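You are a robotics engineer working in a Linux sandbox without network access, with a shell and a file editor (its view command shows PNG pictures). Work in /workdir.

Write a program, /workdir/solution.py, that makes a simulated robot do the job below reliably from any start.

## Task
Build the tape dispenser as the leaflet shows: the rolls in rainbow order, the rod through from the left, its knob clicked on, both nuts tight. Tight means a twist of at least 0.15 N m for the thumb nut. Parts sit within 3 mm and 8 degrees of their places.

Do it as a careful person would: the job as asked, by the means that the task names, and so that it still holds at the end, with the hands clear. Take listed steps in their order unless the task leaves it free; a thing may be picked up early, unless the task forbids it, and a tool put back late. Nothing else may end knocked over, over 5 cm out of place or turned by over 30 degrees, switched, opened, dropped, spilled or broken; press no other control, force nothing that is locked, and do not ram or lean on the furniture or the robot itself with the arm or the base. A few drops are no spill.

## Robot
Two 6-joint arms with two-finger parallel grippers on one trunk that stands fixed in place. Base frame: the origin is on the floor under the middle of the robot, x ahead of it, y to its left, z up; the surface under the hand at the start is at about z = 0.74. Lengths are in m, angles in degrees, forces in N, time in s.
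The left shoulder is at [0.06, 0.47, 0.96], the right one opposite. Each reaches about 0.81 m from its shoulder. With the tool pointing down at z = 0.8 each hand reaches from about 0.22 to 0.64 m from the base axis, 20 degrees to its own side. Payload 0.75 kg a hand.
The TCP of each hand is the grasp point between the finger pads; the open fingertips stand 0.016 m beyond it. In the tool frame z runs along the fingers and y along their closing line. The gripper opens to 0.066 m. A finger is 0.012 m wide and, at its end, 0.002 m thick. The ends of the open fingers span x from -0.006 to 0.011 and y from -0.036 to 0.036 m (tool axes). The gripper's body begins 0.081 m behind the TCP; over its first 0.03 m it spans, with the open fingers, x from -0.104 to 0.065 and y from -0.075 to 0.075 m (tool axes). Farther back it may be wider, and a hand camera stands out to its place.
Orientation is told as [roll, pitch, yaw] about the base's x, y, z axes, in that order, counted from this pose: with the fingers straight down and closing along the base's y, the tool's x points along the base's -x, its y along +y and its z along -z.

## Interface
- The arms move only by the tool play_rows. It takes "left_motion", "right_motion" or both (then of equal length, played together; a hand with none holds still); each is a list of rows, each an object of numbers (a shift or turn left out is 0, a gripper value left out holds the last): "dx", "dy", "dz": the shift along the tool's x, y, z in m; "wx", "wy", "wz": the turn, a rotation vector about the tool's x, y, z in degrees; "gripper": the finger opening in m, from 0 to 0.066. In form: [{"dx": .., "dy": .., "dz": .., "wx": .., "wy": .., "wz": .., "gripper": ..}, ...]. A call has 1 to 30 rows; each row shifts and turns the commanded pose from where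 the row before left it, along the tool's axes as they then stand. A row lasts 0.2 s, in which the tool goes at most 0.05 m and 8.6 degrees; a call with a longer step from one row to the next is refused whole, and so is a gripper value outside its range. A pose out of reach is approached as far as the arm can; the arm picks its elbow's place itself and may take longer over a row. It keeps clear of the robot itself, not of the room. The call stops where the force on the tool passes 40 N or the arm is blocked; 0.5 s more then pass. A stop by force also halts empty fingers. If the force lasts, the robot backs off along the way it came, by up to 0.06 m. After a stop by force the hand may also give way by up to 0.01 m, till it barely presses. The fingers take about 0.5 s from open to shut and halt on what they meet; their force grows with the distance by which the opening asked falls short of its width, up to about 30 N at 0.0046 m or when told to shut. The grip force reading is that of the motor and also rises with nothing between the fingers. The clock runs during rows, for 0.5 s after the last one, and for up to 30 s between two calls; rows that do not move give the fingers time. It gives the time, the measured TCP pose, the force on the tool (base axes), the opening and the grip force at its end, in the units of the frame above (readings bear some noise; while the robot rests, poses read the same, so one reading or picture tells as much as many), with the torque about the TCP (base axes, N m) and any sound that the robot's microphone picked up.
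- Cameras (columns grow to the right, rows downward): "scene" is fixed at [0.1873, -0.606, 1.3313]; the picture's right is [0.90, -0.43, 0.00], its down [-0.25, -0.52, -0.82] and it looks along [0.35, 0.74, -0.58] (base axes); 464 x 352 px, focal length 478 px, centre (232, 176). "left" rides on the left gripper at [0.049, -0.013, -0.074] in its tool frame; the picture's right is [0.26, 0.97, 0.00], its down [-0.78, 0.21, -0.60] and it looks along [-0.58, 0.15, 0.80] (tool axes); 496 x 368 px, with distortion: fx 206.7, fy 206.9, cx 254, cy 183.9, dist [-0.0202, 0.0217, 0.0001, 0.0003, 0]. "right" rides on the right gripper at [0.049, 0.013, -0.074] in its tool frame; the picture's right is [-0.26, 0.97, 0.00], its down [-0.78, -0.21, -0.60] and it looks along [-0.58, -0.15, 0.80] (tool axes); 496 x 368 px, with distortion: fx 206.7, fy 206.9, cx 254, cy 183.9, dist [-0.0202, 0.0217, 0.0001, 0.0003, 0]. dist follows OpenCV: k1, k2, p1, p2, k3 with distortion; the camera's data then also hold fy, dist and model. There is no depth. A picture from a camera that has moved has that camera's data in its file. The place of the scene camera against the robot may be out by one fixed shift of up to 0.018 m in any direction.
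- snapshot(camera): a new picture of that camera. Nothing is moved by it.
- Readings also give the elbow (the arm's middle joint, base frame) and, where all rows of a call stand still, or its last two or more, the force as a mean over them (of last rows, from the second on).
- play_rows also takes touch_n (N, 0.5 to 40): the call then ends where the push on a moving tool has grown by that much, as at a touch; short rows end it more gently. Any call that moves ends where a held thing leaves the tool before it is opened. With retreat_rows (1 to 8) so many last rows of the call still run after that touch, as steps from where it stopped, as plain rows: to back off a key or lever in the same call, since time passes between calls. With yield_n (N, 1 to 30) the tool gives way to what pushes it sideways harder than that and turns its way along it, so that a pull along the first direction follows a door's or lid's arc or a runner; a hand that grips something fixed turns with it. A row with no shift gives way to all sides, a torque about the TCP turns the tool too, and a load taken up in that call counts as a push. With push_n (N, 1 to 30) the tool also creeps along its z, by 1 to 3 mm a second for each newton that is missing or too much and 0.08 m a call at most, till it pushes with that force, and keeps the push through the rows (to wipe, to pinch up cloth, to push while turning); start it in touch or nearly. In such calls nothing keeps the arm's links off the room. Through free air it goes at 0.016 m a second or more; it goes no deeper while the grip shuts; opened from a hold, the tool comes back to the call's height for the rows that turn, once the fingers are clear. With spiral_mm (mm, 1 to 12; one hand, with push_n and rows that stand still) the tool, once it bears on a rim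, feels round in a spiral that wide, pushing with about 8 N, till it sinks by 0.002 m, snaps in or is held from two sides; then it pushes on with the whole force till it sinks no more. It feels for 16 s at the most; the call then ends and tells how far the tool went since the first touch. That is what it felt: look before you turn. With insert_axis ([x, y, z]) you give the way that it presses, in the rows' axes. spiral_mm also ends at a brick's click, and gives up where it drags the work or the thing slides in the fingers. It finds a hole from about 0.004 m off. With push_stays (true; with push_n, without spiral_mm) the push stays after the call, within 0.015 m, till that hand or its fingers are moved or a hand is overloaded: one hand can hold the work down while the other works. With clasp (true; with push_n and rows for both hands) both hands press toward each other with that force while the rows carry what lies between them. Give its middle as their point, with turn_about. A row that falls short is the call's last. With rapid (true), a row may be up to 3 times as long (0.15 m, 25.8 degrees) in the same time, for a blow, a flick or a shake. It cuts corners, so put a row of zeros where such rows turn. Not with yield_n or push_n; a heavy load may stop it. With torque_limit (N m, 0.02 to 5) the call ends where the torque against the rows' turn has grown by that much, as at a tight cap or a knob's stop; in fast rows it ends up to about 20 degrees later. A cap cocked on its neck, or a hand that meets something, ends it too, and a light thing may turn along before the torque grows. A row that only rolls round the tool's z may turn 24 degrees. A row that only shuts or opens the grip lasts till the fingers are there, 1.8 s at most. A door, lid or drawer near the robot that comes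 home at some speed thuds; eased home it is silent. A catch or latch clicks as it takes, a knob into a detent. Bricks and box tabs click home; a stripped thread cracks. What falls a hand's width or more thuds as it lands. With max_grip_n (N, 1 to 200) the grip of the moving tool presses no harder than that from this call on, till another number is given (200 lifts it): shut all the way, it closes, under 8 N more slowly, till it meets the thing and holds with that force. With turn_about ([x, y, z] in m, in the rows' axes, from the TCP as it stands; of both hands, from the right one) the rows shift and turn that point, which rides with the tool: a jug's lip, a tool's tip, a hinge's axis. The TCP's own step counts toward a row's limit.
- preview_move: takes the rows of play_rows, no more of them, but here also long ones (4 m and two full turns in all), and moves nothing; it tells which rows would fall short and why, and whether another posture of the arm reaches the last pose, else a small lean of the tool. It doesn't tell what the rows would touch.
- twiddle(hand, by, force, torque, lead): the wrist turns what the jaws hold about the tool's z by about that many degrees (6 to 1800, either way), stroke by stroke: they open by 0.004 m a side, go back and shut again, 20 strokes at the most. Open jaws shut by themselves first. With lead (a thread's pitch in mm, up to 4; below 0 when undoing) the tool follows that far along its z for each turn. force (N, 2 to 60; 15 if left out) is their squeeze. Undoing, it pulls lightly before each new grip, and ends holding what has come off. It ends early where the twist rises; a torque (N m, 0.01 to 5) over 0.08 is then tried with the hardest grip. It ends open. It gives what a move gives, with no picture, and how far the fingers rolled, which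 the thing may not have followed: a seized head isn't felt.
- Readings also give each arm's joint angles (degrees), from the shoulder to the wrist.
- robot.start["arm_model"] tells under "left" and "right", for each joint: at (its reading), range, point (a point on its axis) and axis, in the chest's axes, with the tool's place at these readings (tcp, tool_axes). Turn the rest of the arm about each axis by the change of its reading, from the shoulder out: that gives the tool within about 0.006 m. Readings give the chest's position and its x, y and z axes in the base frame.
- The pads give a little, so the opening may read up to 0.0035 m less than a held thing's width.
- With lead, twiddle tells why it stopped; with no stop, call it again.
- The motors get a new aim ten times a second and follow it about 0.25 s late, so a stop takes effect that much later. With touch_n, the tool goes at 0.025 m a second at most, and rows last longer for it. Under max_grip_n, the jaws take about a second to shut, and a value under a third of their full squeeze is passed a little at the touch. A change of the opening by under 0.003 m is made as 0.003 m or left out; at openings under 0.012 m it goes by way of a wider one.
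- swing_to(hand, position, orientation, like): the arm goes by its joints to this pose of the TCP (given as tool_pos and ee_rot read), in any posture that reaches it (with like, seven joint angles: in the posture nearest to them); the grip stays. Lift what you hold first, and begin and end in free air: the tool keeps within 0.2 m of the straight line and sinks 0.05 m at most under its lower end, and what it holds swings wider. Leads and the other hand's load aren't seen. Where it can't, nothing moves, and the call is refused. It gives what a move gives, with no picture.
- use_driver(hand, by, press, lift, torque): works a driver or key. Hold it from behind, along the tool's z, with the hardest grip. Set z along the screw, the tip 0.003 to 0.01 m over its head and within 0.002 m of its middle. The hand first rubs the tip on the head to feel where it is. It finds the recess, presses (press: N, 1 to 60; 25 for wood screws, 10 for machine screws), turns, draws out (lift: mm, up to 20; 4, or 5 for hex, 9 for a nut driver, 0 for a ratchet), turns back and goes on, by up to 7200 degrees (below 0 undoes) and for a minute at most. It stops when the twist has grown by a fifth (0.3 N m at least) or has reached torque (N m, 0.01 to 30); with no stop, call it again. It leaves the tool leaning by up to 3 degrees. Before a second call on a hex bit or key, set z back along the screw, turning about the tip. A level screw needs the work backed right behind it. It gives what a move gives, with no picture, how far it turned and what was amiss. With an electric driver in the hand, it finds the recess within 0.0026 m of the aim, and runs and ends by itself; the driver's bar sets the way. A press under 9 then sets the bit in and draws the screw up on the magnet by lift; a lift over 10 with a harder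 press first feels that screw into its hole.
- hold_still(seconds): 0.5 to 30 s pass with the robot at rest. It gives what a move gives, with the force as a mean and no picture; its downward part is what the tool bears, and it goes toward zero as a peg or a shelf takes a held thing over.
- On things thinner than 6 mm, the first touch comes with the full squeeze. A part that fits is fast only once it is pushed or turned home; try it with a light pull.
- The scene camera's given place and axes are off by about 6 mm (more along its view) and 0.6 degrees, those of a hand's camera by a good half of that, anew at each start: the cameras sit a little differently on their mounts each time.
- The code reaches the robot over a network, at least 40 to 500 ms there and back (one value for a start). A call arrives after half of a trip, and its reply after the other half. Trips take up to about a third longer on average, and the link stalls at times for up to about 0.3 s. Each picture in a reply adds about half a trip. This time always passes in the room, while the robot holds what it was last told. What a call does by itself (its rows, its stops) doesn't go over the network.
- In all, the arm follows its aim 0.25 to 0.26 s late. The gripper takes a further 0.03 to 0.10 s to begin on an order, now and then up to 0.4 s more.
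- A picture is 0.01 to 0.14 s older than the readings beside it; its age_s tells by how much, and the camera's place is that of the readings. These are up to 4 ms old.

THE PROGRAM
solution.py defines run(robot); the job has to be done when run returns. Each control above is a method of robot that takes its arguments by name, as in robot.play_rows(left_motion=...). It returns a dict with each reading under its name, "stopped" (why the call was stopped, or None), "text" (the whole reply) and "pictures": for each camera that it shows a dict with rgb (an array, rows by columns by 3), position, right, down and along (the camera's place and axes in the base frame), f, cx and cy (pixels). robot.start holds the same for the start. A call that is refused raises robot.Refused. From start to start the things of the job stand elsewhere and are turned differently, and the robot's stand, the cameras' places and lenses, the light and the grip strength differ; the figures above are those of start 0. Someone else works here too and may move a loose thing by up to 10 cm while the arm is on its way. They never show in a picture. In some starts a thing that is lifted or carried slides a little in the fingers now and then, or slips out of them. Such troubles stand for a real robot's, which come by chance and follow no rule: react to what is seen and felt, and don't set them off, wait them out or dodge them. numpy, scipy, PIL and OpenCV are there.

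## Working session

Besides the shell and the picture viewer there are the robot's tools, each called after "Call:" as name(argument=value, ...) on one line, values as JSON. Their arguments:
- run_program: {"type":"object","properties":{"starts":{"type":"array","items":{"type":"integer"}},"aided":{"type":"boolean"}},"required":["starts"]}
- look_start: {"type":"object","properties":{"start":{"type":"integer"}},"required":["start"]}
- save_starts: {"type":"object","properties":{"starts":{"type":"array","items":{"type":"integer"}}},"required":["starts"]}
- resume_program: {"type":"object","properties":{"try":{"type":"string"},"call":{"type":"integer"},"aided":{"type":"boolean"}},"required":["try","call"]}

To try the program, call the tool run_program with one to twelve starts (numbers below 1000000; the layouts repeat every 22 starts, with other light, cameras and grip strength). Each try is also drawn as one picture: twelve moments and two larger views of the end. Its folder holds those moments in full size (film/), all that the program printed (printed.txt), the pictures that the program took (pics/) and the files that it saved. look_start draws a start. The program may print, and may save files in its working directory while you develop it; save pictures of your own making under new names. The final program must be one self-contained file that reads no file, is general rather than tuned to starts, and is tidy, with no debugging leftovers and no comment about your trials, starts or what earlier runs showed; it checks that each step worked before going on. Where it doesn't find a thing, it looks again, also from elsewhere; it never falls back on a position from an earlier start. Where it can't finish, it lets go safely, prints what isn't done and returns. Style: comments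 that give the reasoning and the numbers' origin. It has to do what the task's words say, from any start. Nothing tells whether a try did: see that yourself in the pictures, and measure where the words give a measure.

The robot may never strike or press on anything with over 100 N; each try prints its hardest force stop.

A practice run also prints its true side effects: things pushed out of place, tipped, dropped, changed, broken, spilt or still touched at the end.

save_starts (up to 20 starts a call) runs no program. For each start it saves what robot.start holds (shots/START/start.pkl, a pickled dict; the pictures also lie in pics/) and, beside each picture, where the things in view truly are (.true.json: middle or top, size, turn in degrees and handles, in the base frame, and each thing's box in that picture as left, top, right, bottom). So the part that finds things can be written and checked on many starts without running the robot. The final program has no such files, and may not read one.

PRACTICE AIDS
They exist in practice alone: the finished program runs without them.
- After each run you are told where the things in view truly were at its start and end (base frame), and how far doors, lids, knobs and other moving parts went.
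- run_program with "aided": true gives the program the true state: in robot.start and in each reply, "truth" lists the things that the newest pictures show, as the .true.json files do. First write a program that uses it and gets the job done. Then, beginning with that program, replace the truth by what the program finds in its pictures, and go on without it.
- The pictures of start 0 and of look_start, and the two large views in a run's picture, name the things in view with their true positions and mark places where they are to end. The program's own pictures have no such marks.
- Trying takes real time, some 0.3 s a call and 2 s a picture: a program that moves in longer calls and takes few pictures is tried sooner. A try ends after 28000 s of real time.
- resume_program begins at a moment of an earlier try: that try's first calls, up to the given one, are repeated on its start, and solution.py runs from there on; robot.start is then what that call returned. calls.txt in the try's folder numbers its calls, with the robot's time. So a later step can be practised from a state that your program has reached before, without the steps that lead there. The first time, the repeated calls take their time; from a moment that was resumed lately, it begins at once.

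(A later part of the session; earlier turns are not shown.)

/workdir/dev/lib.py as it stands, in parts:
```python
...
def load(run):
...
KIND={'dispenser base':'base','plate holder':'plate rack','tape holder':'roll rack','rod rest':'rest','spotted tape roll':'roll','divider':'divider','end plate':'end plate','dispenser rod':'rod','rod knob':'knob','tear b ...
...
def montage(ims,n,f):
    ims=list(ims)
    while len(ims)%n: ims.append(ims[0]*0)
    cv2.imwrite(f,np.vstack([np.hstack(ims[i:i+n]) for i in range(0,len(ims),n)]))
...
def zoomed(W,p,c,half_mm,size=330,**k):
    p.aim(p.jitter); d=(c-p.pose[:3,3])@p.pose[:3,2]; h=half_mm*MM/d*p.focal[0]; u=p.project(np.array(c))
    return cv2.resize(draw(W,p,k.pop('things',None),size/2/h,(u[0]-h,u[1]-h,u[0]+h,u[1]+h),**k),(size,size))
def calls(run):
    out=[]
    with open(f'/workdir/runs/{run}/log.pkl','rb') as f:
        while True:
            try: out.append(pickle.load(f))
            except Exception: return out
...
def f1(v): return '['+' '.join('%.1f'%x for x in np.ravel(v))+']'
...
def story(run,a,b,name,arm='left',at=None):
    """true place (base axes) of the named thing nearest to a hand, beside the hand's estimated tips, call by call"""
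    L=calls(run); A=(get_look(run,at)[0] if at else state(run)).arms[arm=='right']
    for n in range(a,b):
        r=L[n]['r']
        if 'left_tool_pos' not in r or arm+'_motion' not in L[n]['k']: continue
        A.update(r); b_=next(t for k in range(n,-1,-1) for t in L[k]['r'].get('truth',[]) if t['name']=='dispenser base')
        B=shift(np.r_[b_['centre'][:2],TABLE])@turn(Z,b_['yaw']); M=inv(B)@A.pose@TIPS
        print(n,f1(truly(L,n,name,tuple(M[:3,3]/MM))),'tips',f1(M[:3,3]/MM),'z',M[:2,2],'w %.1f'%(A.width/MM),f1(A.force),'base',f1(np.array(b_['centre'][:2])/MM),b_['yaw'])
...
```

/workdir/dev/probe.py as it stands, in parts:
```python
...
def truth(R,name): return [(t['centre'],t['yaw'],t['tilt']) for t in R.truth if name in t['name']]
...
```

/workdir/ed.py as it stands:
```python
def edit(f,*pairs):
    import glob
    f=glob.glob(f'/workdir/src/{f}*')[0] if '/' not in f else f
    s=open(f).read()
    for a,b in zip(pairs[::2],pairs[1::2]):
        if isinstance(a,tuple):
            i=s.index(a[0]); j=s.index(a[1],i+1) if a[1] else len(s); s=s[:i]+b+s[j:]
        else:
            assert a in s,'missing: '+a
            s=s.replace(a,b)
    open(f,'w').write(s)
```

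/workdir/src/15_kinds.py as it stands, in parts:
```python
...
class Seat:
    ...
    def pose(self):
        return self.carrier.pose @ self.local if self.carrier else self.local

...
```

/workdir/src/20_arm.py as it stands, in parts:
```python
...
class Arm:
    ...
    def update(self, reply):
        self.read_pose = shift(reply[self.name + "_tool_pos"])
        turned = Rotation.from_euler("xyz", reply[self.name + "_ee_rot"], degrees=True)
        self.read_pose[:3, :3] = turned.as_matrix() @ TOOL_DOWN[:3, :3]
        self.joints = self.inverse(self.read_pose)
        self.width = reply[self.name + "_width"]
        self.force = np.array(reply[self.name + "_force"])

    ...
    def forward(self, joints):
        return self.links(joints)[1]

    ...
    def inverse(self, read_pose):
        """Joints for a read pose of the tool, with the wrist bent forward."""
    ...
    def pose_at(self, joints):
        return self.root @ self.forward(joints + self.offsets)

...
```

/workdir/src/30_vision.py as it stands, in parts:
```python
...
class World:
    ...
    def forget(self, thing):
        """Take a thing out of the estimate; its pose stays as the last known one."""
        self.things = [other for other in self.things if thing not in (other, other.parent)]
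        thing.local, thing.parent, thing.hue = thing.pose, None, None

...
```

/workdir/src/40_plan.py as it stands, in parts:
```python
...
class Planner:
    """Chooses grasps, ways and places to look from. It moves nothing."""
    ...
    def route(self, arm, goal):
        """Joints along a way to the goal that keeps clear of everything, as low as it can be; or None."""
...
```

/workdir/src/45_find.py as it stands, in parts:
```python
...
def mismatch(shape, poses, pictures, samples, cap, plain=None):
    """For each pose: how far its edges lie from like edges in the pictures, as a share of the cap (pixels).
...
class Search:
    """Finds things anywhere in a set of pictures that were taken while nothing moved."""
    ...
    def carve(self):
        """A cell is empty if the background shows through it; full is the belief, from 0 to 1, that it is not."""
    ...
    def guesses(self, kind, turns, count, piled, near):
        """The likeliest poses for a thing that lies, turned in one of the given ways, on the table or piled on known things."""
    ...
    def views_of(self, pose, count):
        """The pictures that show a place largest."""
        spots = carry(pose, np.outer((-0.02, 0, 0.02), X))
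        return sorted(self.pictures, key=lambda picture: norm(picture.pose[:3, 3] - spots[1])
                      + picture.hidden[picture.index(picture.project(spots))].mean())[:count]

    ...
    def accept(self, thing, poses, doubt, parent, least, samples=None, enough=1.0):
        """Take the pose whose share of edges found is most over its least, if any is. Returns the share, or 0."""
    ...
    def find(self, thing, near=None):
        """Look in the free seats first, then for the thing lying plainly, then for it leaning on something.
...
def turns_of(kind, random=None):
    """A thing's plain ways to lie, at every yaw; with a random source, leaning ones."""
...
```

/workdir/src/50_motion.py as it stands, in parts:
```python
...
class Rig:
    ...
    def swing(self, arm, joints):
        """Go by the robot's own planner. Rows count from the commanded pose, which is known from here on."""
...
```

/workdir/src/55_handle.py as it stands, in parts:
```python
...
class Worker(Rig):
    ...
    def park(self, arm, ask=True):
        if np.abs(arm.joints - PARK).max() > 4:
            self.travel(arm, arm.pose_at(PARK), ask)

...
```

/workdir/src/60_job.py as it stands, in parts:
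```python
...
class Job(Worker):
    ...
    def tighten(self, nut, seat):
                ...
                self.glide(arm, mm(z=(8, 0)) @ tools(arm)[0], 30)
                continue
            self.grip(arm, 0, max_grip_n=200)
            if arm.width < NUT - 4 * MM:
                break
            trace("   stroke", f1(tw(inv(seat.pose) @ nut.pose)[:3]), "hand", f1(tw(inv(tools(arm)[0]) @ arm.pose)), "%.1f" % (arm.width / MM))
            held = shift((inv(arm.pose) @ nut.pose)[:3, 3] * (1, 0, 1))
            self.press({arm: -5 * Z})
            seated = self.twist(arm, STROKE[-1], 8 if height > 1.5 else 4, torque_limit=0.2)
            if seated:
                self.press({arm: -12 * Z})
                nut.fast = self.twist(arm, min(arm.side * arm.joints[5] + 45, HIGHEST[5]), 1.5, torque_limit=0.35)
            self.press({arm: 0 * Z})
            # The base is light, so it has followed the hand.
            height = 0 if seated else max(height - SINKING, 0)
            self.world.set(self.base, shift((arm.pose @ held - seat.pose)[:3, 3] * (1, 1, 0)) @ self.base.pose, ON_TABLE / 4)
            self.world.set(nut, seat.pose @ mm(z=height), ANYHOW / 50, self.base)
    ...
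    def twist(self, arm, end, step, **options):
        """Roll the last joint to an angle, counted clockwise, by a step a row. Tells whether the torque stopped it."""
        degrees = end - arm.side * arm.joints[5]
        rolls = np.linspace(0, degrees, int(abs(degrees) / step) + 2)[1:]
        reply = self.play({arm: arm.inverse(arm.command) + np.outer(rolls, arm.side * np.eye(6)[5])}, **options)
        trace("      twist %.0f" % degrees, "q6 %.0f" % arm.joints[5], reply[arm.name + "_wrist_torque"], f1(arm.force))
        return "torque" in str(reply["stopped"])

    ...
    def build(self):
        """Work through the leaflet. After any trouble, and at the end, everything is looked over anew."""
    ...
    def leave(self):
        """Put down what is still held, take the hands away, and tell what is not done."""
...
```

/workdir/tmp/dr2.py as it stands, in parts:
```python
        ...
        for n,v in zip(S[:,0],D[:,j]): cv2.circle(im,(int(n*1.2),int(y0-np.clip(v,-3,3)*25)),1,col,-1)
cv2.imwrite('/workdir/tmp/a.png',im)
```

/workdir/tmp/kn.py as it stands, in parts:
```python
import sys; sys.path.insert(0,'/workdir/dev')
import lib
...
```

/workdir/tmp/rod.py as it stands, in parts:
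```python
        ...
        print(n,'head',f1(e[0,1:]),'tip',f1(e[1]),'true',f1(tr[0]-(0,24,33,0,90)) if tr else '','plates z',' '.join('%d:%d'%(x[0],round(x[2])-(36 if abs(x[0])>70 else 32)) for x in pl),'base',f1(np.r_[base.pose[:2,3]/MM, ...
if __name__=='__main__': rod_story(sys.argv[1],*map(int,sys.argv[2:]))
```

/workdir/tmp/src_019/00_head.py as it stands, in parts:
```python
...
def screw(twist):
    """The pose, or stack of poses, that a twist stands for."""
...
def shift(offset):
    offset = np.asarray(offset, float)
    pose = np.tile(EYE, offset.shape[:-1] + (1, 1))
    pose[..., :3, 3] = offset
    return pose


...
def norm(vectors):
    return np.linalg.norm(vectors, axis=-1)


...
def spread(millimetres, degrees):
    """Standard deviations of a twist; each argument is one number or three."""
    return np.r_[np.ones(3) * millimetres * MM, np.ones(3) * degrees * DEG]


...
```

```bash
cd /workdir && V=1 python tmp/f.py 8 | grep "nut" | cut -c1-110 | tail -9; (OMP_NUM_THREADS=1 python tmp/d.py 0 1 2 3 4 5 6 7 8 9 10 > tmp/o1.txt 2>&1 & OMP_NUM_THREADS=1 python tmp/d.py 11 12 13 14 15 16 17 18 19 20 21 > tmp/o2.txt 2>&1; wait); cat tmp/o1.txt tmp/o2.txt | sed 's/rol:.*end://' | cut -c1-130
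```

```text
   try nut [ 432.02 -156.53  787.54] 0.36 332.0 [ 0.19 -0.18 -0.44  0.14  0.06  0.00]
   try nut [ 445.15  393.38  758.13] 0.46 285.0 [ 0.62  0.01  0.40  4.36 -0.11 -0.02]
   try nut [ 445.85  412.00  756.22] 0.33 233.0 [-0.28 -0.51  0.65  1.07 -2.82  0.00]
   try nut [ 827.54  111.03  747.89] 0.42 344.0 [ 1.70 -0.69  0.40  0.25  0.62 -0.00]
   try nut [ 592.24  152.06  758.87] 0.53 298.0 [-0.75  0.68  0.15  0.63 -1.55 -0.00]
   try nut [ 594.96  143.46  759.75] 0.48 298.0 [-0.38  0.30  0.47 -0.01  3.84 -0.01]
   try nut [ 602.69   81.01  770.30] 0.55 298.0 [ 0.15 -0.01 -0.12 -2.54  2.16  0.01]
nut False 7.9
8 30s miss ['nut'] gauge [ 1.60  3.20  0.20] worst 3.7 low [] hues [-144  -83    4   25   55  122]
0 [295.9 146.5 -93.1] 17 l0 l0 rod:l2 kno:r11 bar:l1 nut:r8>M>l0 r1 8+3s 235
1 [315.1 -71.7 -106.8] 33 r6>B>r1 l0 rod:l2 kno:r7 bar:l3 nut:r1 r0 7+6s 235
2 [269.1 37.5 89.8] 33 r0 l0 rod:l9>M>r1 kno:r14>M>l3 bar:l6 nut:r1 r0 7+5s 242
3 [341.7 -58.3 -110.7] 25 r2 l0 rod:l2 kno:r7 bar:l4 nut:r3 r1 7+4s 242
4 [317.2 -174.2 -108.1] 53 l3 r0 rod:l3 kno:r6 bar:l7 nut:r0 r0 6+4s 242
5 [255.0 163.4 90.4] 32 l0 l0 rod:l8>M>r1 kno:l12>M>l2 bar:l0 nut:r8>M>l0 r1 8+7s 242
6 [352.6 -48.5 -94.5] 39 r6>B>r1 l0 rod:l2 kno:l11>M>r2 bar:l3 nut:r4 r3 7+3s 253
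7 [312.0 -75.5 259.4] 34 r1 l0 rod:l3 kno:l12>M>r1 bar:l2 nut:r2 r0 8+5s 258
8 [395.9 -224.7 -63.9] 27 r3 r0 rod:l6 kno:r4 bar:r1 nut:r1 6+2s 258
9 [360.2 -38.9 -117.4] 22 r2 l1 rod:l2 kno:r9 bar:l2 nut:r3 r1 7+2s 258
10 [294.4 -19.0 -88.8] 57 r1 l0 rod:l9 kno:l14>M>r1 bar:l8 nut:r4 r1 7+5s 258
11 [307.2 35.4 -89.6] 29 r0 l0 rod:r11>M>l2 kno:r4 bar:r6 nut:r1 r0 8+5s 171
12 [322.2 -96.4 -82.5] 38 l1 r1 rod:l3 kno:r8 bar:l9 nut:r1 r0 8+3s 188
13 [298.7 60.5 -84.1] 21 l1 l0 rod:l2 kno:r8 bar:l5 nut:r2 r1 7+2s 188
14 [323.5 -83.5 244.0] 36 r6>B>r1 l1 rod:l2 kno:r11 bar:l3 nut:r4 r1 7+5s 188
15 [393.6 -131.5 -111.6] 77 l3 r0 rod:l4 kno:r7 bar:l9 nut:r0 r0 7+5s 188
16 [308.1 -134.8 -104.9] 63 l2 r0 rod:l4 kno:r10 bar:l8 nut:r1 r0 7+5s 188
17 [282.0 122.2 83.3] 29 l0 l0 rod:l8>M>r2 kno:r13>M>l2 bar:l0 nut:r4 r0 7+6s 242
18 [339.4 -66.1 -114.0] 25 r2 l1 rod:l1 kno:r9 bar:l2 nut:r1 r1 7+3s 242
19 [257.9 105.0 -273.4] 28 r1 l0 rod:l9>M>r3 kno:l13>M>l1 bar:l0 nut:r3 r1 5+4s 242
20 [297.4 29.1 264.7] 23 r1 l0 rod:l3 kno:r8 bar:l0 nut:r3 r1 6+2s 242
21 [318.5 -117.0 257.1] 32 l1 r1 rod:l2 kno:l14>M>r1 bar:r1 nut:r1 r0 6+4s 258
```

```bash
cd /workdir && python - <<'EOF'
import sys; sys.path.insert(0,'/workdir/dev')
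import lib
from lib import *
sys.path.insert(0,'/workdir'); from truth import truth
W,P=pickle.load(open('tmp/f8.pkl','rb')); S=Search(W,P); S.carve()
N=[np.array(T['centre']) for T in truth(8) if 'nut' in T['name']]; have=W.all('nut')[0].pose[:3,3]
c=max(N,key=lambda c:norm(c-have))+(.0016,.0032,0); print(N,have)
G=S.guesses('nut',turns_of('nut'),1000,False,None); d=norm(G[:,:3,3]-c)/MM; print(len(turns_of('nut')),(d<8).sum(),[(k,int(d[k]),round(G[k,2,2])) for k in np.flatnonzero((d<8)&(abs(G[:,2,2])>.9))])
m=mismatch(SHAPES['nut'],G,P,30,7); print(np.sort(m)[[0,10,100,359]],np.sort(m[d<8])[:5],mismatch(SHAPES['nut'],shift(c)[None],P,30,7))
t=W.kit[-1]; print(S.accept(t,[shift(c)],ANYHOW,None,.5),t.pose[:3,3])
for k in range(4):
    W.forget(t); print(S.find(t),t.pose[:3,3])
montage([zoomed(W,p,c,40,300,things=[t]) for p in S.views_of(shift(c),4)],4,'tmp/a.png')
EOF
```

```text
Traceback (most recent call last):
  File "<stdin>", line 7, in <module>
ValueError: max() iterable argument is empty
```

```bash
cd /workdir && cat > tmp/n8.py <<'EOF'
import sys; sys.path.insert(0,'/workdir/dev')
import lib
from lib import *
sys.path.insert(0,'/workdir'); from truth import truth
W,P=pickle.load(open('tmp/f8.pkl','rb')); S=Search(W,P); S.carve()
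N=[np.array(T['centre']) for T in truth(8) if KIND[T['name']]=='nut']; have=W.all('nut')[0].pose[:3,3]
c=max(N,key=lambda c:norm(c-have))+(.0016,.0032,0); print(N,have)
G=S.guesses('nut',turns_of('nut'),1000,False,None); d=norm(G[:,:3,3]-c)/MM; print(len(turns_of('nut')),(d<8).sum(),[(int(k),int(d[k]),round(G[k,2,2])) for k in np.flatnonzero((d<8)&(abs(G[:,2,2])>.9))])
m=mismatch(SHAPES['nut'],G,P,30,7); print(np.sort(m)[[0,10,100,359]],np.sort(m[d<8])[:5],mismatch(SHAPES['nut'],shift(c)[None],P,30,7))
t=W.kit[-1]
for k in range(3):
    W.forget(t); print(S.find(t),t.pose[:3,3])
print(S.accept(t,[shift(c)],ANYHOW,None,.5),t.pose[:3,3])
montage([zoomed(W,p,c,60,250,things=[t]) for p in S.views_of(shift(c),4)],4,'tmp/a.png')
EOF
python tmp/n8.py
```

```text
Traceback (most recent call last):
  File "/workdir/tmp/n8.py", line 7, in <module>
    c=max(N,key=lambda c:norm(c-have))+(.0016,.0032,0); print(N,have)
      ~~~^^^^^^^^^^^^^^^^^^^^^^^^^^^^^
ValueError: max() iterable argument is empty
```

View /workdir/tmp/a.png

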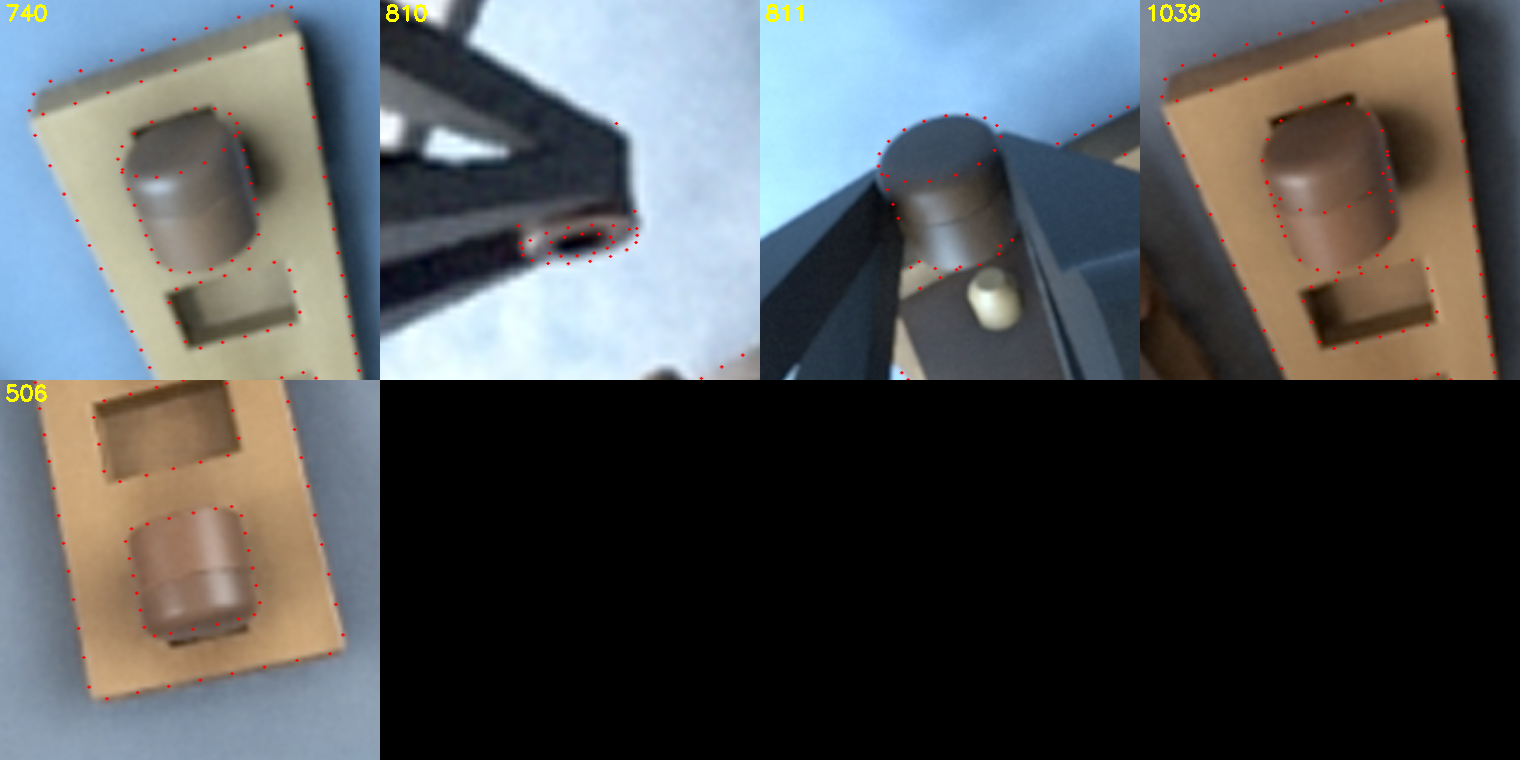

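```bash
cd /workdir && sed -i "s/^N=.*; have=/N=[t.pose[:3,3] for t in pickle.load(open(sorted(glob.glob('runs\/019_start30\/state*.pkl'))[0],'rb')).world.all('nut')]; have=/; s/+(.0016,.0032,0)/+have-min(N,key=lambda c:norm(c-have))/" tmp/n8.py && python tmp/n8.py
```

```text
[array([ 0.64, -0.19,  0.75])] [ 0.64 -0.19  0.75]
38 0 []
[ 0.49  0.52  0.59  0.65] [] [ 0.21]
False [ 0.00  0.00  0.00]
False [ 0.00  0.00  0.00]
False [ 0.00  0.00  0.00]
0.8693009118541033 [ 0.64 -0.19  0.75]
```

```bash
cd /workdir && python - <<'EOF'
import sys; sys.path.insert(0,'/workdir/dev')
from lib import *
L=calls('019_start30'); print({tuple(np.round(t['centre'],2)) for l in L for t in l['r'].get('truth',[]) if 'nut' in t['name']})
for s in range(22):
    W,P=pickle.load(open(f'tmp/f{s}.pkl','rb')); print(s,*[f1(t.pose[:2,3]*100) for t in W.all('nut')],end=' ')
W,P=pickle.load(open('tmp/f8.pkl','rb')); S=Search(W,P); c=W.all('nut')[0].pose[:3,3]
montage([zoomed(W,p,c,110,300,things=W.all('nut')) for p in S.views_of(shift(c),4)],4,'tmp/a.png')
EOF
```

```text
set()
0 [65.5 -7.4] [59.9 -17.9] 1 [58.4 -6.7] [55.9 -23.5] 2 [58.1 -18.1] [58.5 -27.0] 3 [56.9 -5.8] [62.9 -8.9] 4 [51.5 -27.6] [61.0 -29.1] 5 [61.4 -17.6] [63.6 -5.3] 6 [68.8 -24.0] [64.1 -7.4] 7 [56.1 -22.5] [61.8 -9.7] 8 [64.0 -19.1] 9 [60.0 -17.2] [61.9 -6.0] 10 [63.0 -13.9] [64.6 -6.3] 11 [59.3 -31.1] [58.3 -37.4] 12 [59.3 -23.4] [58.5 -16.2] 13 [56.7 -4.2] [55.7 -9.6] 14 [63.5 -3.6] [51.9 -2.5] 15 [55.8 -31.9] [59.9 -19.4] 16 [57.3 -23.3] [64.1 -14.8] 17 [53.8 -17.6] [63.9 -5.8] 18 [56.6 -6.9] [64.3 -17.9] 19 [63.2 -23.4] [57.9 -9.5] 20 [60.8 -13.4] [62.4 -7.4] 21 [59.8 -24.6] [59.5 -13.4] 
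```

View /workdir/tmp/a.png

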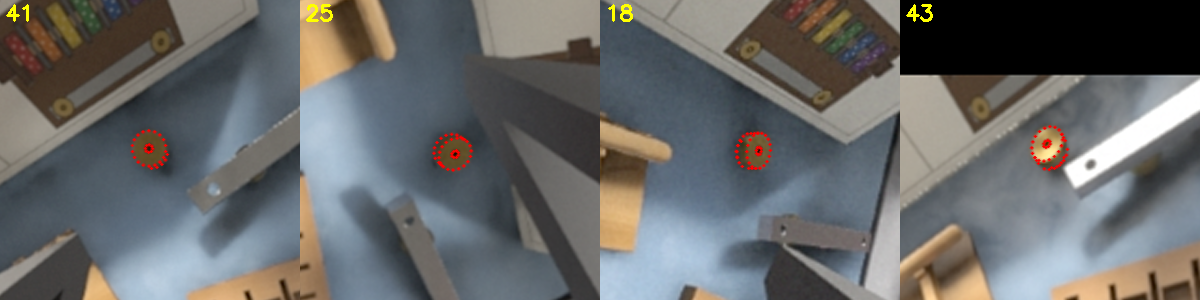

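Call:
run_program(starts=[22,31], aided=true)

```text
start 22: the program ran to its end; ended at 599 s after 274 calls; force stops 1, the hardest at 40 N; side effects: none; picture: runs/020_start22/film.png
truly, at the start (base frame, m): dispenser base middle [0.424, -0.151, 0.767], turned 57.0 degrees; end plate middle [0.423, 0.222, 0.776], turned -99.0 degrees; end plate middle [0.394, 0.038, 0.776], turned -99.0 degrees; divider middle [0.418, 0.191, 0.772], turned -99.0 degrees; divider middle [0.413, 0.16, 0.772], turned -99.0 degrees; divider middle [0.408, 0.13, 0.772], turned -99.0 degrees; divider middle [0.403, 0.099, 0.772], turned -99.0 degrees; divider middle [0.398, 0.068, 0.772], turned -99.0 degrees; spotted tape roll middle [0.507, 0.134, 0.769], turned -86.0 degrees; spotted tape roll middle [0.5, 0.236, 0.769], turned -86.0 degrees; spotted tape roll middle [0.511, 0.066, 0.769], turned -86.0 degrees; spotted tape roll middle [0.502, 0.202, 0.769], turned -86.0 degrees; spotted tape roll middle [0.509, 0.1, 0.769], turned -86.0 degrees; spotted tape roll middle [0.504, 0.168, 0.769], turned -86.0 degrees; dispenser rod middle [0.62, 0.141, 0.762], turned -179.0 degrees; tear bar middle [0.532, 0.299, 0.746], turned -169.0 degrees
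truly, at the end (base frame, m): dispenser base middle [0.292, 0.149, 0.767], turned -93.0 degrees; end plate middle [0.423, 0.222, 0.776], turned -99.0 degrees; end plate middle [0.394, 0.038, 0.776], turned -99.0 degrees; divider middle [0.418, 0.191, 0.772], turned -99.0 degrees; divider middle [0.413, 0.16, 0.772], turned -99.0 degrees; divider middle [0.408, 0.13, 0.772], turned -99.0 degrees; divider middle [0.403, 0.099, 0.772], turned -99.0 degrees; divider middle [0.398, 0.068, 0.772], turned -99.0 degrees; spotted tape roll middle [0.507, 0.134, 0.769], turned -86.0 degrees; spotted tape roll middle [0.5, 0.236, 0.769], turned -86.0 degrees; spotted tape roll middle [0.511, 0.066, 0.769], turned -86.0 degrees; spotted tape roll middle [0.502, 0.202, 0.769], turned -86.0 degrees; spotted tape roll middle [0.509, 0.1, 0.769], turned -86.0 degrees; spotted tape roll middle [0.504, 0.168, 0.769], turned -86.0 degrees; dispenser rod middle [0.62, 0.141, 0.762], turned -179.0 degrees; tear bar middle [0.532, 0.299, 0.746], turned -169.0 degrees

start 31: the program ran to its end; ended at 583 s after 232 calls; force stops 0; side effects: roll purple is still touched; picture: runs/020_start31/film.png
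truly, at the start (base frame, m): dispenser base middle [0.46, -0.131, 0.767], turned -107.0 degrees; end plate middle [0.397, 0.215, 0.776], turned -129.0 degrees; end plate middle [0.279, 0.071, 0.776], turned -129.0 degrees; divider middle [0.377, 0.191, 0.772], turned -129.0 degrees; divider middle [0.357, 0.167, 0.772], turned -129.0 degrees; divider middle [0.338, 0.143, 0.772], turned -129.0 degrees; divider middle [0.318, 0.119, 0.772], turned -129.0 degrees; divider middle [0.298, 0.095, 0.772], turned -129.0 degrees; spotted tape roll middle [0.51, 0.14, 0.769], turned -90.0 degrees; spotted tape roll middle [0.413, 0.306, 0.747], turned -70.0 degrees; spotted tape roll middle [0.51, 0.072, 0.769], turned -90.0 degrees; spotted tape roll middle [0.51, 0.208, 0.769], turned -90.0 degrees; spotted tape roll middle [0.51, 0.106, 0.769], turned -90.0 degrees; spotted tape roll middle [0.51, 0.174, 0.769], turned -90.0 degrees; dispenser rod middle [0.628, 0.14, 0.762], turned 175.0 degrees; tear bar middle [0.582, 0.145, 0.762], turned -95.0 degrees
truly, at the end (base frame, m): dispenser base middle [0.372, -0.022, 0.767], turned -117.0 degrees; end plate middle [0.397, 0.215, 0.776], turned -129.0 degrees; end plate middle [0.279, 0.071, 0.776], turned -129.0 degrees; divider middle [0.377, 0.191, 0.772], turned -129.0 degrees; divider middle [0.357, 0.167, 0.772], turned -129.0 degrees; divider middle [0.338, 0.143, 0.772], turned -129.0 degrees; divider middle [0.318, 0.119, 0.772], turned -129.0 degrees; divider middle [0.298, 0.095, 0.772], turned -129.0 degrees; spotted tape roll middle [0.51, 0.14, 0.769], turned -90.0 degrees; spotted tape roll middle [0.413, 0.306, 0.747], turned -70.0 degrees; spotted tape roll middle [0.51, 0.072, 0.769], turned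 -90.0 degrees; spotted tape roll middle [0.387, -0.045, 0.771], turned -117.0 degrees; spotted tape roll middle [0.51, 0.106, 0.769], turned -90.0 degrees; spotted tape roll middle [0.364, -0.094, 0.819], turned 61.0 degrees; dispenser rod middle [0.628, 0.14, 0.762], turned 175.0 degrees; tear bar middle [0.582, 0.145, 0.762], turned -95.0 degrees
```

```bash
cd /workdir && R=020 W=150 ./p 31 0 150 | tail -22; grep -h "Looking again\|Error" runs/020_*/out.txt | sort | uniq -c
```

```text
 steps = dot(inv(np.swapaxes(slopes, 1, 2) @ slopes + np.eye(6) / 9), miss @ slopes)
 File "/workdir/src/00_head.py", line 85, in dot
 return np.einsum("...i,...i->...", a, b)
 ~~~~~~~~~^^^^^^^^^^^^^^^^^^^^^^^^
 return c_einsum(*operands, **kwargs)
ValueError: operands could not be broadcast together with remapped shapes [original->remapped]: (63,6,6)->(63,6,6) (63,6)->(63,6) 
#60 == STATE trouble t=158 cpu=29 mem=244
#107 == STATE survey t=261 cpu=36 mem=244
#107 fetch orange roll left 10.9 lean 2 to None [420.0 120.0 747.5]
#109 see l orange 0.91/57 d0.0,0.7
Looking again: operands could not be broadcast together with remapped shapes [original->remapped]: (63,6,6)->(63,6,6) (63,6)->(63,6) 
Traceback (most recent call last):
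 File "/workdir/src/50_motion.py", line 144, in settle
 steps = dot(inv(np.swapaxes(slopes, 1, 2) @ slopes + np.eye(6) / 9), miss @ slopes)
 File "/workdir/src/00_head.py", line 85, in dot
 return np.einsum("...i,...i->...", a, b)
 ~~~~~~~~~^^^^^^^^^^^^^^^^^^^^^^^^
ValueError: operands could not be broadcast together with remapped shapes [original->remapped]: (63,6,6)->(63,6,6) (63,6)->(63,6) 
#111 == STATE trouble t=277 cpu=38 mem=244
     10 Looking again: operands could not be broadcast together with remapped shapes [original->remapped]: (63,6,6)->(63,6,6) (63,6)->(63,6) 
     10 ValueError: operands could not be broadcast together with remapped shapes [original->remapped]: (63,6,6)->(63,6,6) (63,6)->(63,6) 
```

```bash
cd /workdir && python - <<'EOF'
from ed import edit
edit('50','np.eye(6) / 9), miss @ slopes)','np.eye(6) / 9), (miss @ slopes)[:, None])')
EOF
grep -h "stopped" runs/020_start22/out.txt | cut -c1-160
cat > tmp/fake.py <<'EOF'
"""dry run of the whole job on a kinematic stand-in without pictures: fake.py S..."""
import sys; sys.path.insert(0,'/workdir/dev')
import lib
from lib import *
import traceback
class Fake:
    class Refused(Exception): pass
    def __init__(s,k):
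        s.start=pickle.load(open(f'/workdir/shots/{k}/start.pkl','rb')); s.A={n:Arm(n,s.start) for n in('left','right')}; s.n=0; s.meet=0; s.strokes=0; s.R=np.random.default_rng(k)
    def move(s,a):
        sag,f=a.lag(a.joints); c=a.inverse(a.command)-sag; a.joints=np.clip(a.joints,c-f,c+f)
    def reply(s,stopped=None):
        s.n+=1; r=dict(stopped=stopped,text='',heard='click')
        for n,a in s.A.items():
            M=a.forward(a.joints); r.update({n+'_tool_pos':M[:3,3],n+'_ee_rot':Rotation.from_matrix((M@TOOL_DOWN)[:3,:3]).as_euler('xyz',degrees=True),n+'_width':a.width,n+'_force':[0,0,0],n+'_wrist_torque':0})
        return r
    def swing_to(s,hand,position,orientation,like):
        a=s.A[hand]; a.command=shift(position); a.command[:3,:3]=Rotation.from_euler('xyz',orientation,degrees=True).as_matrix()@TOOL_DOWN[:3,:3]; s.move(a); s.move(a); return s.reply()
    def play_rows(s,**k):
        for n,a in s.A.items():
            rows=k.get(n+'_motion',[]); assert len(rows)<=30; q=a.joints
            for row in rows:
                v=np.array([row.get(x,0) for x in('dx','dy','dz','wx','wy','wz')]); assert norm(v[:3])<=.05 and norm(v[3:])<=8.6,row
                a.command=a.command@screw(v*spread(1000,1)); s.move(a)
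                if 'gripper' in row: assert 0<=row['gripper']<=.066,row; a.width=max(row['gripper'],s.meet); s.meet=0
            a.joints=a.joints+s.R.normal(size=6)*SCATTER*(abs(a.joints-q)>.02)
        if k.get('torque_limit'): s.strokes+=1
        return s.reply('the torque grew' if k.get('torque_limit') and s.strokes%7 in(6,0) else None)
class Dry(Job):
    def look(s,*a): pass
    def survey(s):
        for a in s.arms: s.surveys or s.swing(a,PARK); s.park(a)
        s.surveys+=1
    def close(s,arm,thing,tool,width): s.robot.meet=width-.7*MM; super().close(arm,thing,tool,width)
class Stop(Exception): pass
def trouble(job,t):
    job.tr+=1
    if not isinstance(t,Trouble) or os.environ.get('V'): traceback.print_exc(-3)
    if job.tr>2: raise Stop
lib.trace_state=lambda *a:None; lib.trace_trouble=trouble
if not os.environ.get('V'): lib.trace=lambda *a:None
def make(k):
    W,P=pickle.load(open(f'/workdir/tmp/f{k}.pkl','rb')); job=Dry(Fake(k)); job.world,job.arms,job.base,job.planner,job.tr=W,W.arms,W.kit[0],Planner(W),0
    for a in W.arms: a.update(job.robot.start); a.trim=np.zeros(6)
    return job
if __name__=='__main__':
    for k in map(int,sys.argv[1:]):
        job=make(k); t=time.time(); print(k,end=' ')
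        with suppress(Stop): job.build(); print(job.robot.n,'calls %.0fs'%(time.time()-t),end=' '); job.leave()
EOF
cat > dry <<'EOF'
#!/bin/bash
export OMP_NUM_THREADS=1 OPENBLAS_NUM_THREADS=1
python tmp/fake.py 0 1 2 3 4 5 6 7 8 9 10 > tmp/o1.txt 2>&1 & python tmp/fake.py 11 12 13 14 15 16 17 18 19 20 21 > tmp/o2.txt 2>&1; wait; cat tmp/o1.txt tmp/o2.txt | sed 's/ The dispenser is built./;/' | cut -c1-150 | tr '\n' ' '
EOF
chmod +x dry; python tmp/fake.py 0 2>&1 | tail -20
```

```text
   #158 play_rows {'stopped': 'stopped in row 1 (right hand): the force on the tool passed its limit at 40 N (the readings are from after 
0 Looking again: a nut is not tight yet
Looking again: a nut is not tight yet
Looking again: a nut is not tight yet
```

```bash
cd /workdir && sed -i "s/a.width=max(row\['gripper'\],s.meet)/a.width=max(row['gripper'],s.meet or .0235*('max_grip_n' in k))/" tmp/fake.py && time ./dry; R=020 W=150 ./p 22 150 160 | grep -v "^ " | head
```

```text
0 473 calls 26s; 1 510 calls 30s; 2 496 calls 30s; 3 473 calls 25s; 4 530 calls 28s; 5 552 calls 30s; 6 508 calls 26s; 7 481 calls 21s; 8 Looking again: a nut is nowhere to be seen Looking again: a nut is nowhere to be seen Looking again: a nut is nowhere to be seen 9 467 calls 15s; 10 484 calls 19s; 11 503 calls 31s; 12 490 calls 24s; 13 488 calls 21s; 14 534 calls 25s; 15 Looking again: the left hand finds no clear way 508 calls 27s; 16 547 calls 27s; 17 516 calls 21s; 18 506 calls 24s; 19 502 calls 18s; 20 460 calls 16s; 21 526 calls 27s; #151 grip base [-0.1 0.2 -0.1 -0.0 0.1 -0.2] width 34.4 of 35
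#159 see r base 1.00/274 d0.8,0.2
#159 rests base [0.6 -0.5 0.0 0.0 0.0 0.1]
#159 slide left 24 24
real	4m27.505s
user	8m41.533s
sys	0m3.019s
```

```bash
cd /workdir && V=1 python tmp/fake.py 15 2>&1 | grep -A8 -B3 "Looking again\|Traceback" | grep -v "\^\^" | cut -c1-130 | head -24; python - <<'EOF'
import sys; sys.path.insert(0,'/workdir/dev')
from lib import *
L=calls('020_start22')
for n in range(155,159): r=L[n]['r']; print(n,len(L[n]['k'].get('right_motion',[])),r['right_joint angles'],r['right_force'])
EOF
```

```text
Traceback (most recent call last):
  File "/workdir/src/55_handle.py", line 38, in travel
    self.park(rival, ask=False)
  File "/workdir/src/55_handle.py", line 52, in park
    self.travel(arm, arm.pose_at(PARK), ask)
  File "/workdir/src/55_handle.py", line 41, in travel
    raise Trouble(f"the {arm.name} hand finds no clear way")
--
   plate [1.0 -0.2 3.6 -0.0 -0.1 0.1]
   rests divider [0.0 0.0 0.0 0.0 0.0 -0.0]
fetch divider right 0.7 lean 0 to base [26.0 24.0 33.0]
Looking again: the left hand finds no clear way
fetch divider right 0.7 lean 0 to base [26.0 24.0 33.0]
   grip divider [-0.3 -0.3 -0.2 0.1 -0.1 0.3] width 3.3 of 4
   feed 0 aim [0.0 0.0 0.0] start [0.3 -0.6 -0.9]
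      gone [-2.5 -0.2 -6.8] [0.0 0.0 0.0]
   plate [1.3 -1.5 2.8 -0.2 -0.3 0.0]
   plate [1.3 -1.5 2.8 -0.2 -0.3 0.0]
   rests divider [0.0 -0.0 0.0 0.0 0.0 -0.0]
fetch divider right 0.3 lean 1 to base [52.0 24.0 33.0]
155 7 [73.7, 67.3, 0.0, 35.0, -19.2, 74.3, 81.6] [-10.0, -35.7, 4.5]
156 1 [73.7, 67.3, 0.0, 34.9, -19.2, 74.6, 81.6] [-4.9, -17.4, 0.3]
157 10 [73.6, 62.0, 0.0, 33.0, -18.6, 81.1, 79.0] [3.6, 13.4, -6.6]
158 1 [73.6, 61.5, 0.0, 33.5, -18.6, 80.9, 79.0] [-5.0, -15.4, -2.0]
```

```bash
cd /workdir && python - <<'EOF'
from ed import edit
edit('55','''                if self.planner.route(rival, rival.pose_at(PARK)) is None:
                    self.park(arm, ask=False)
                self.park(rival, ask=False)
''','''                try:
                    self.park(rival, ask=False)
                except Trouble:  # this arm is in its way
                    self.park(arm, ask=False)
                    self.park(rival, ask=False)
''')
edit('60','way[:3 * count])','way[:3 * count - 2])')
EOF
echo 6 > tmp/limit
```

```text
(no output)
```

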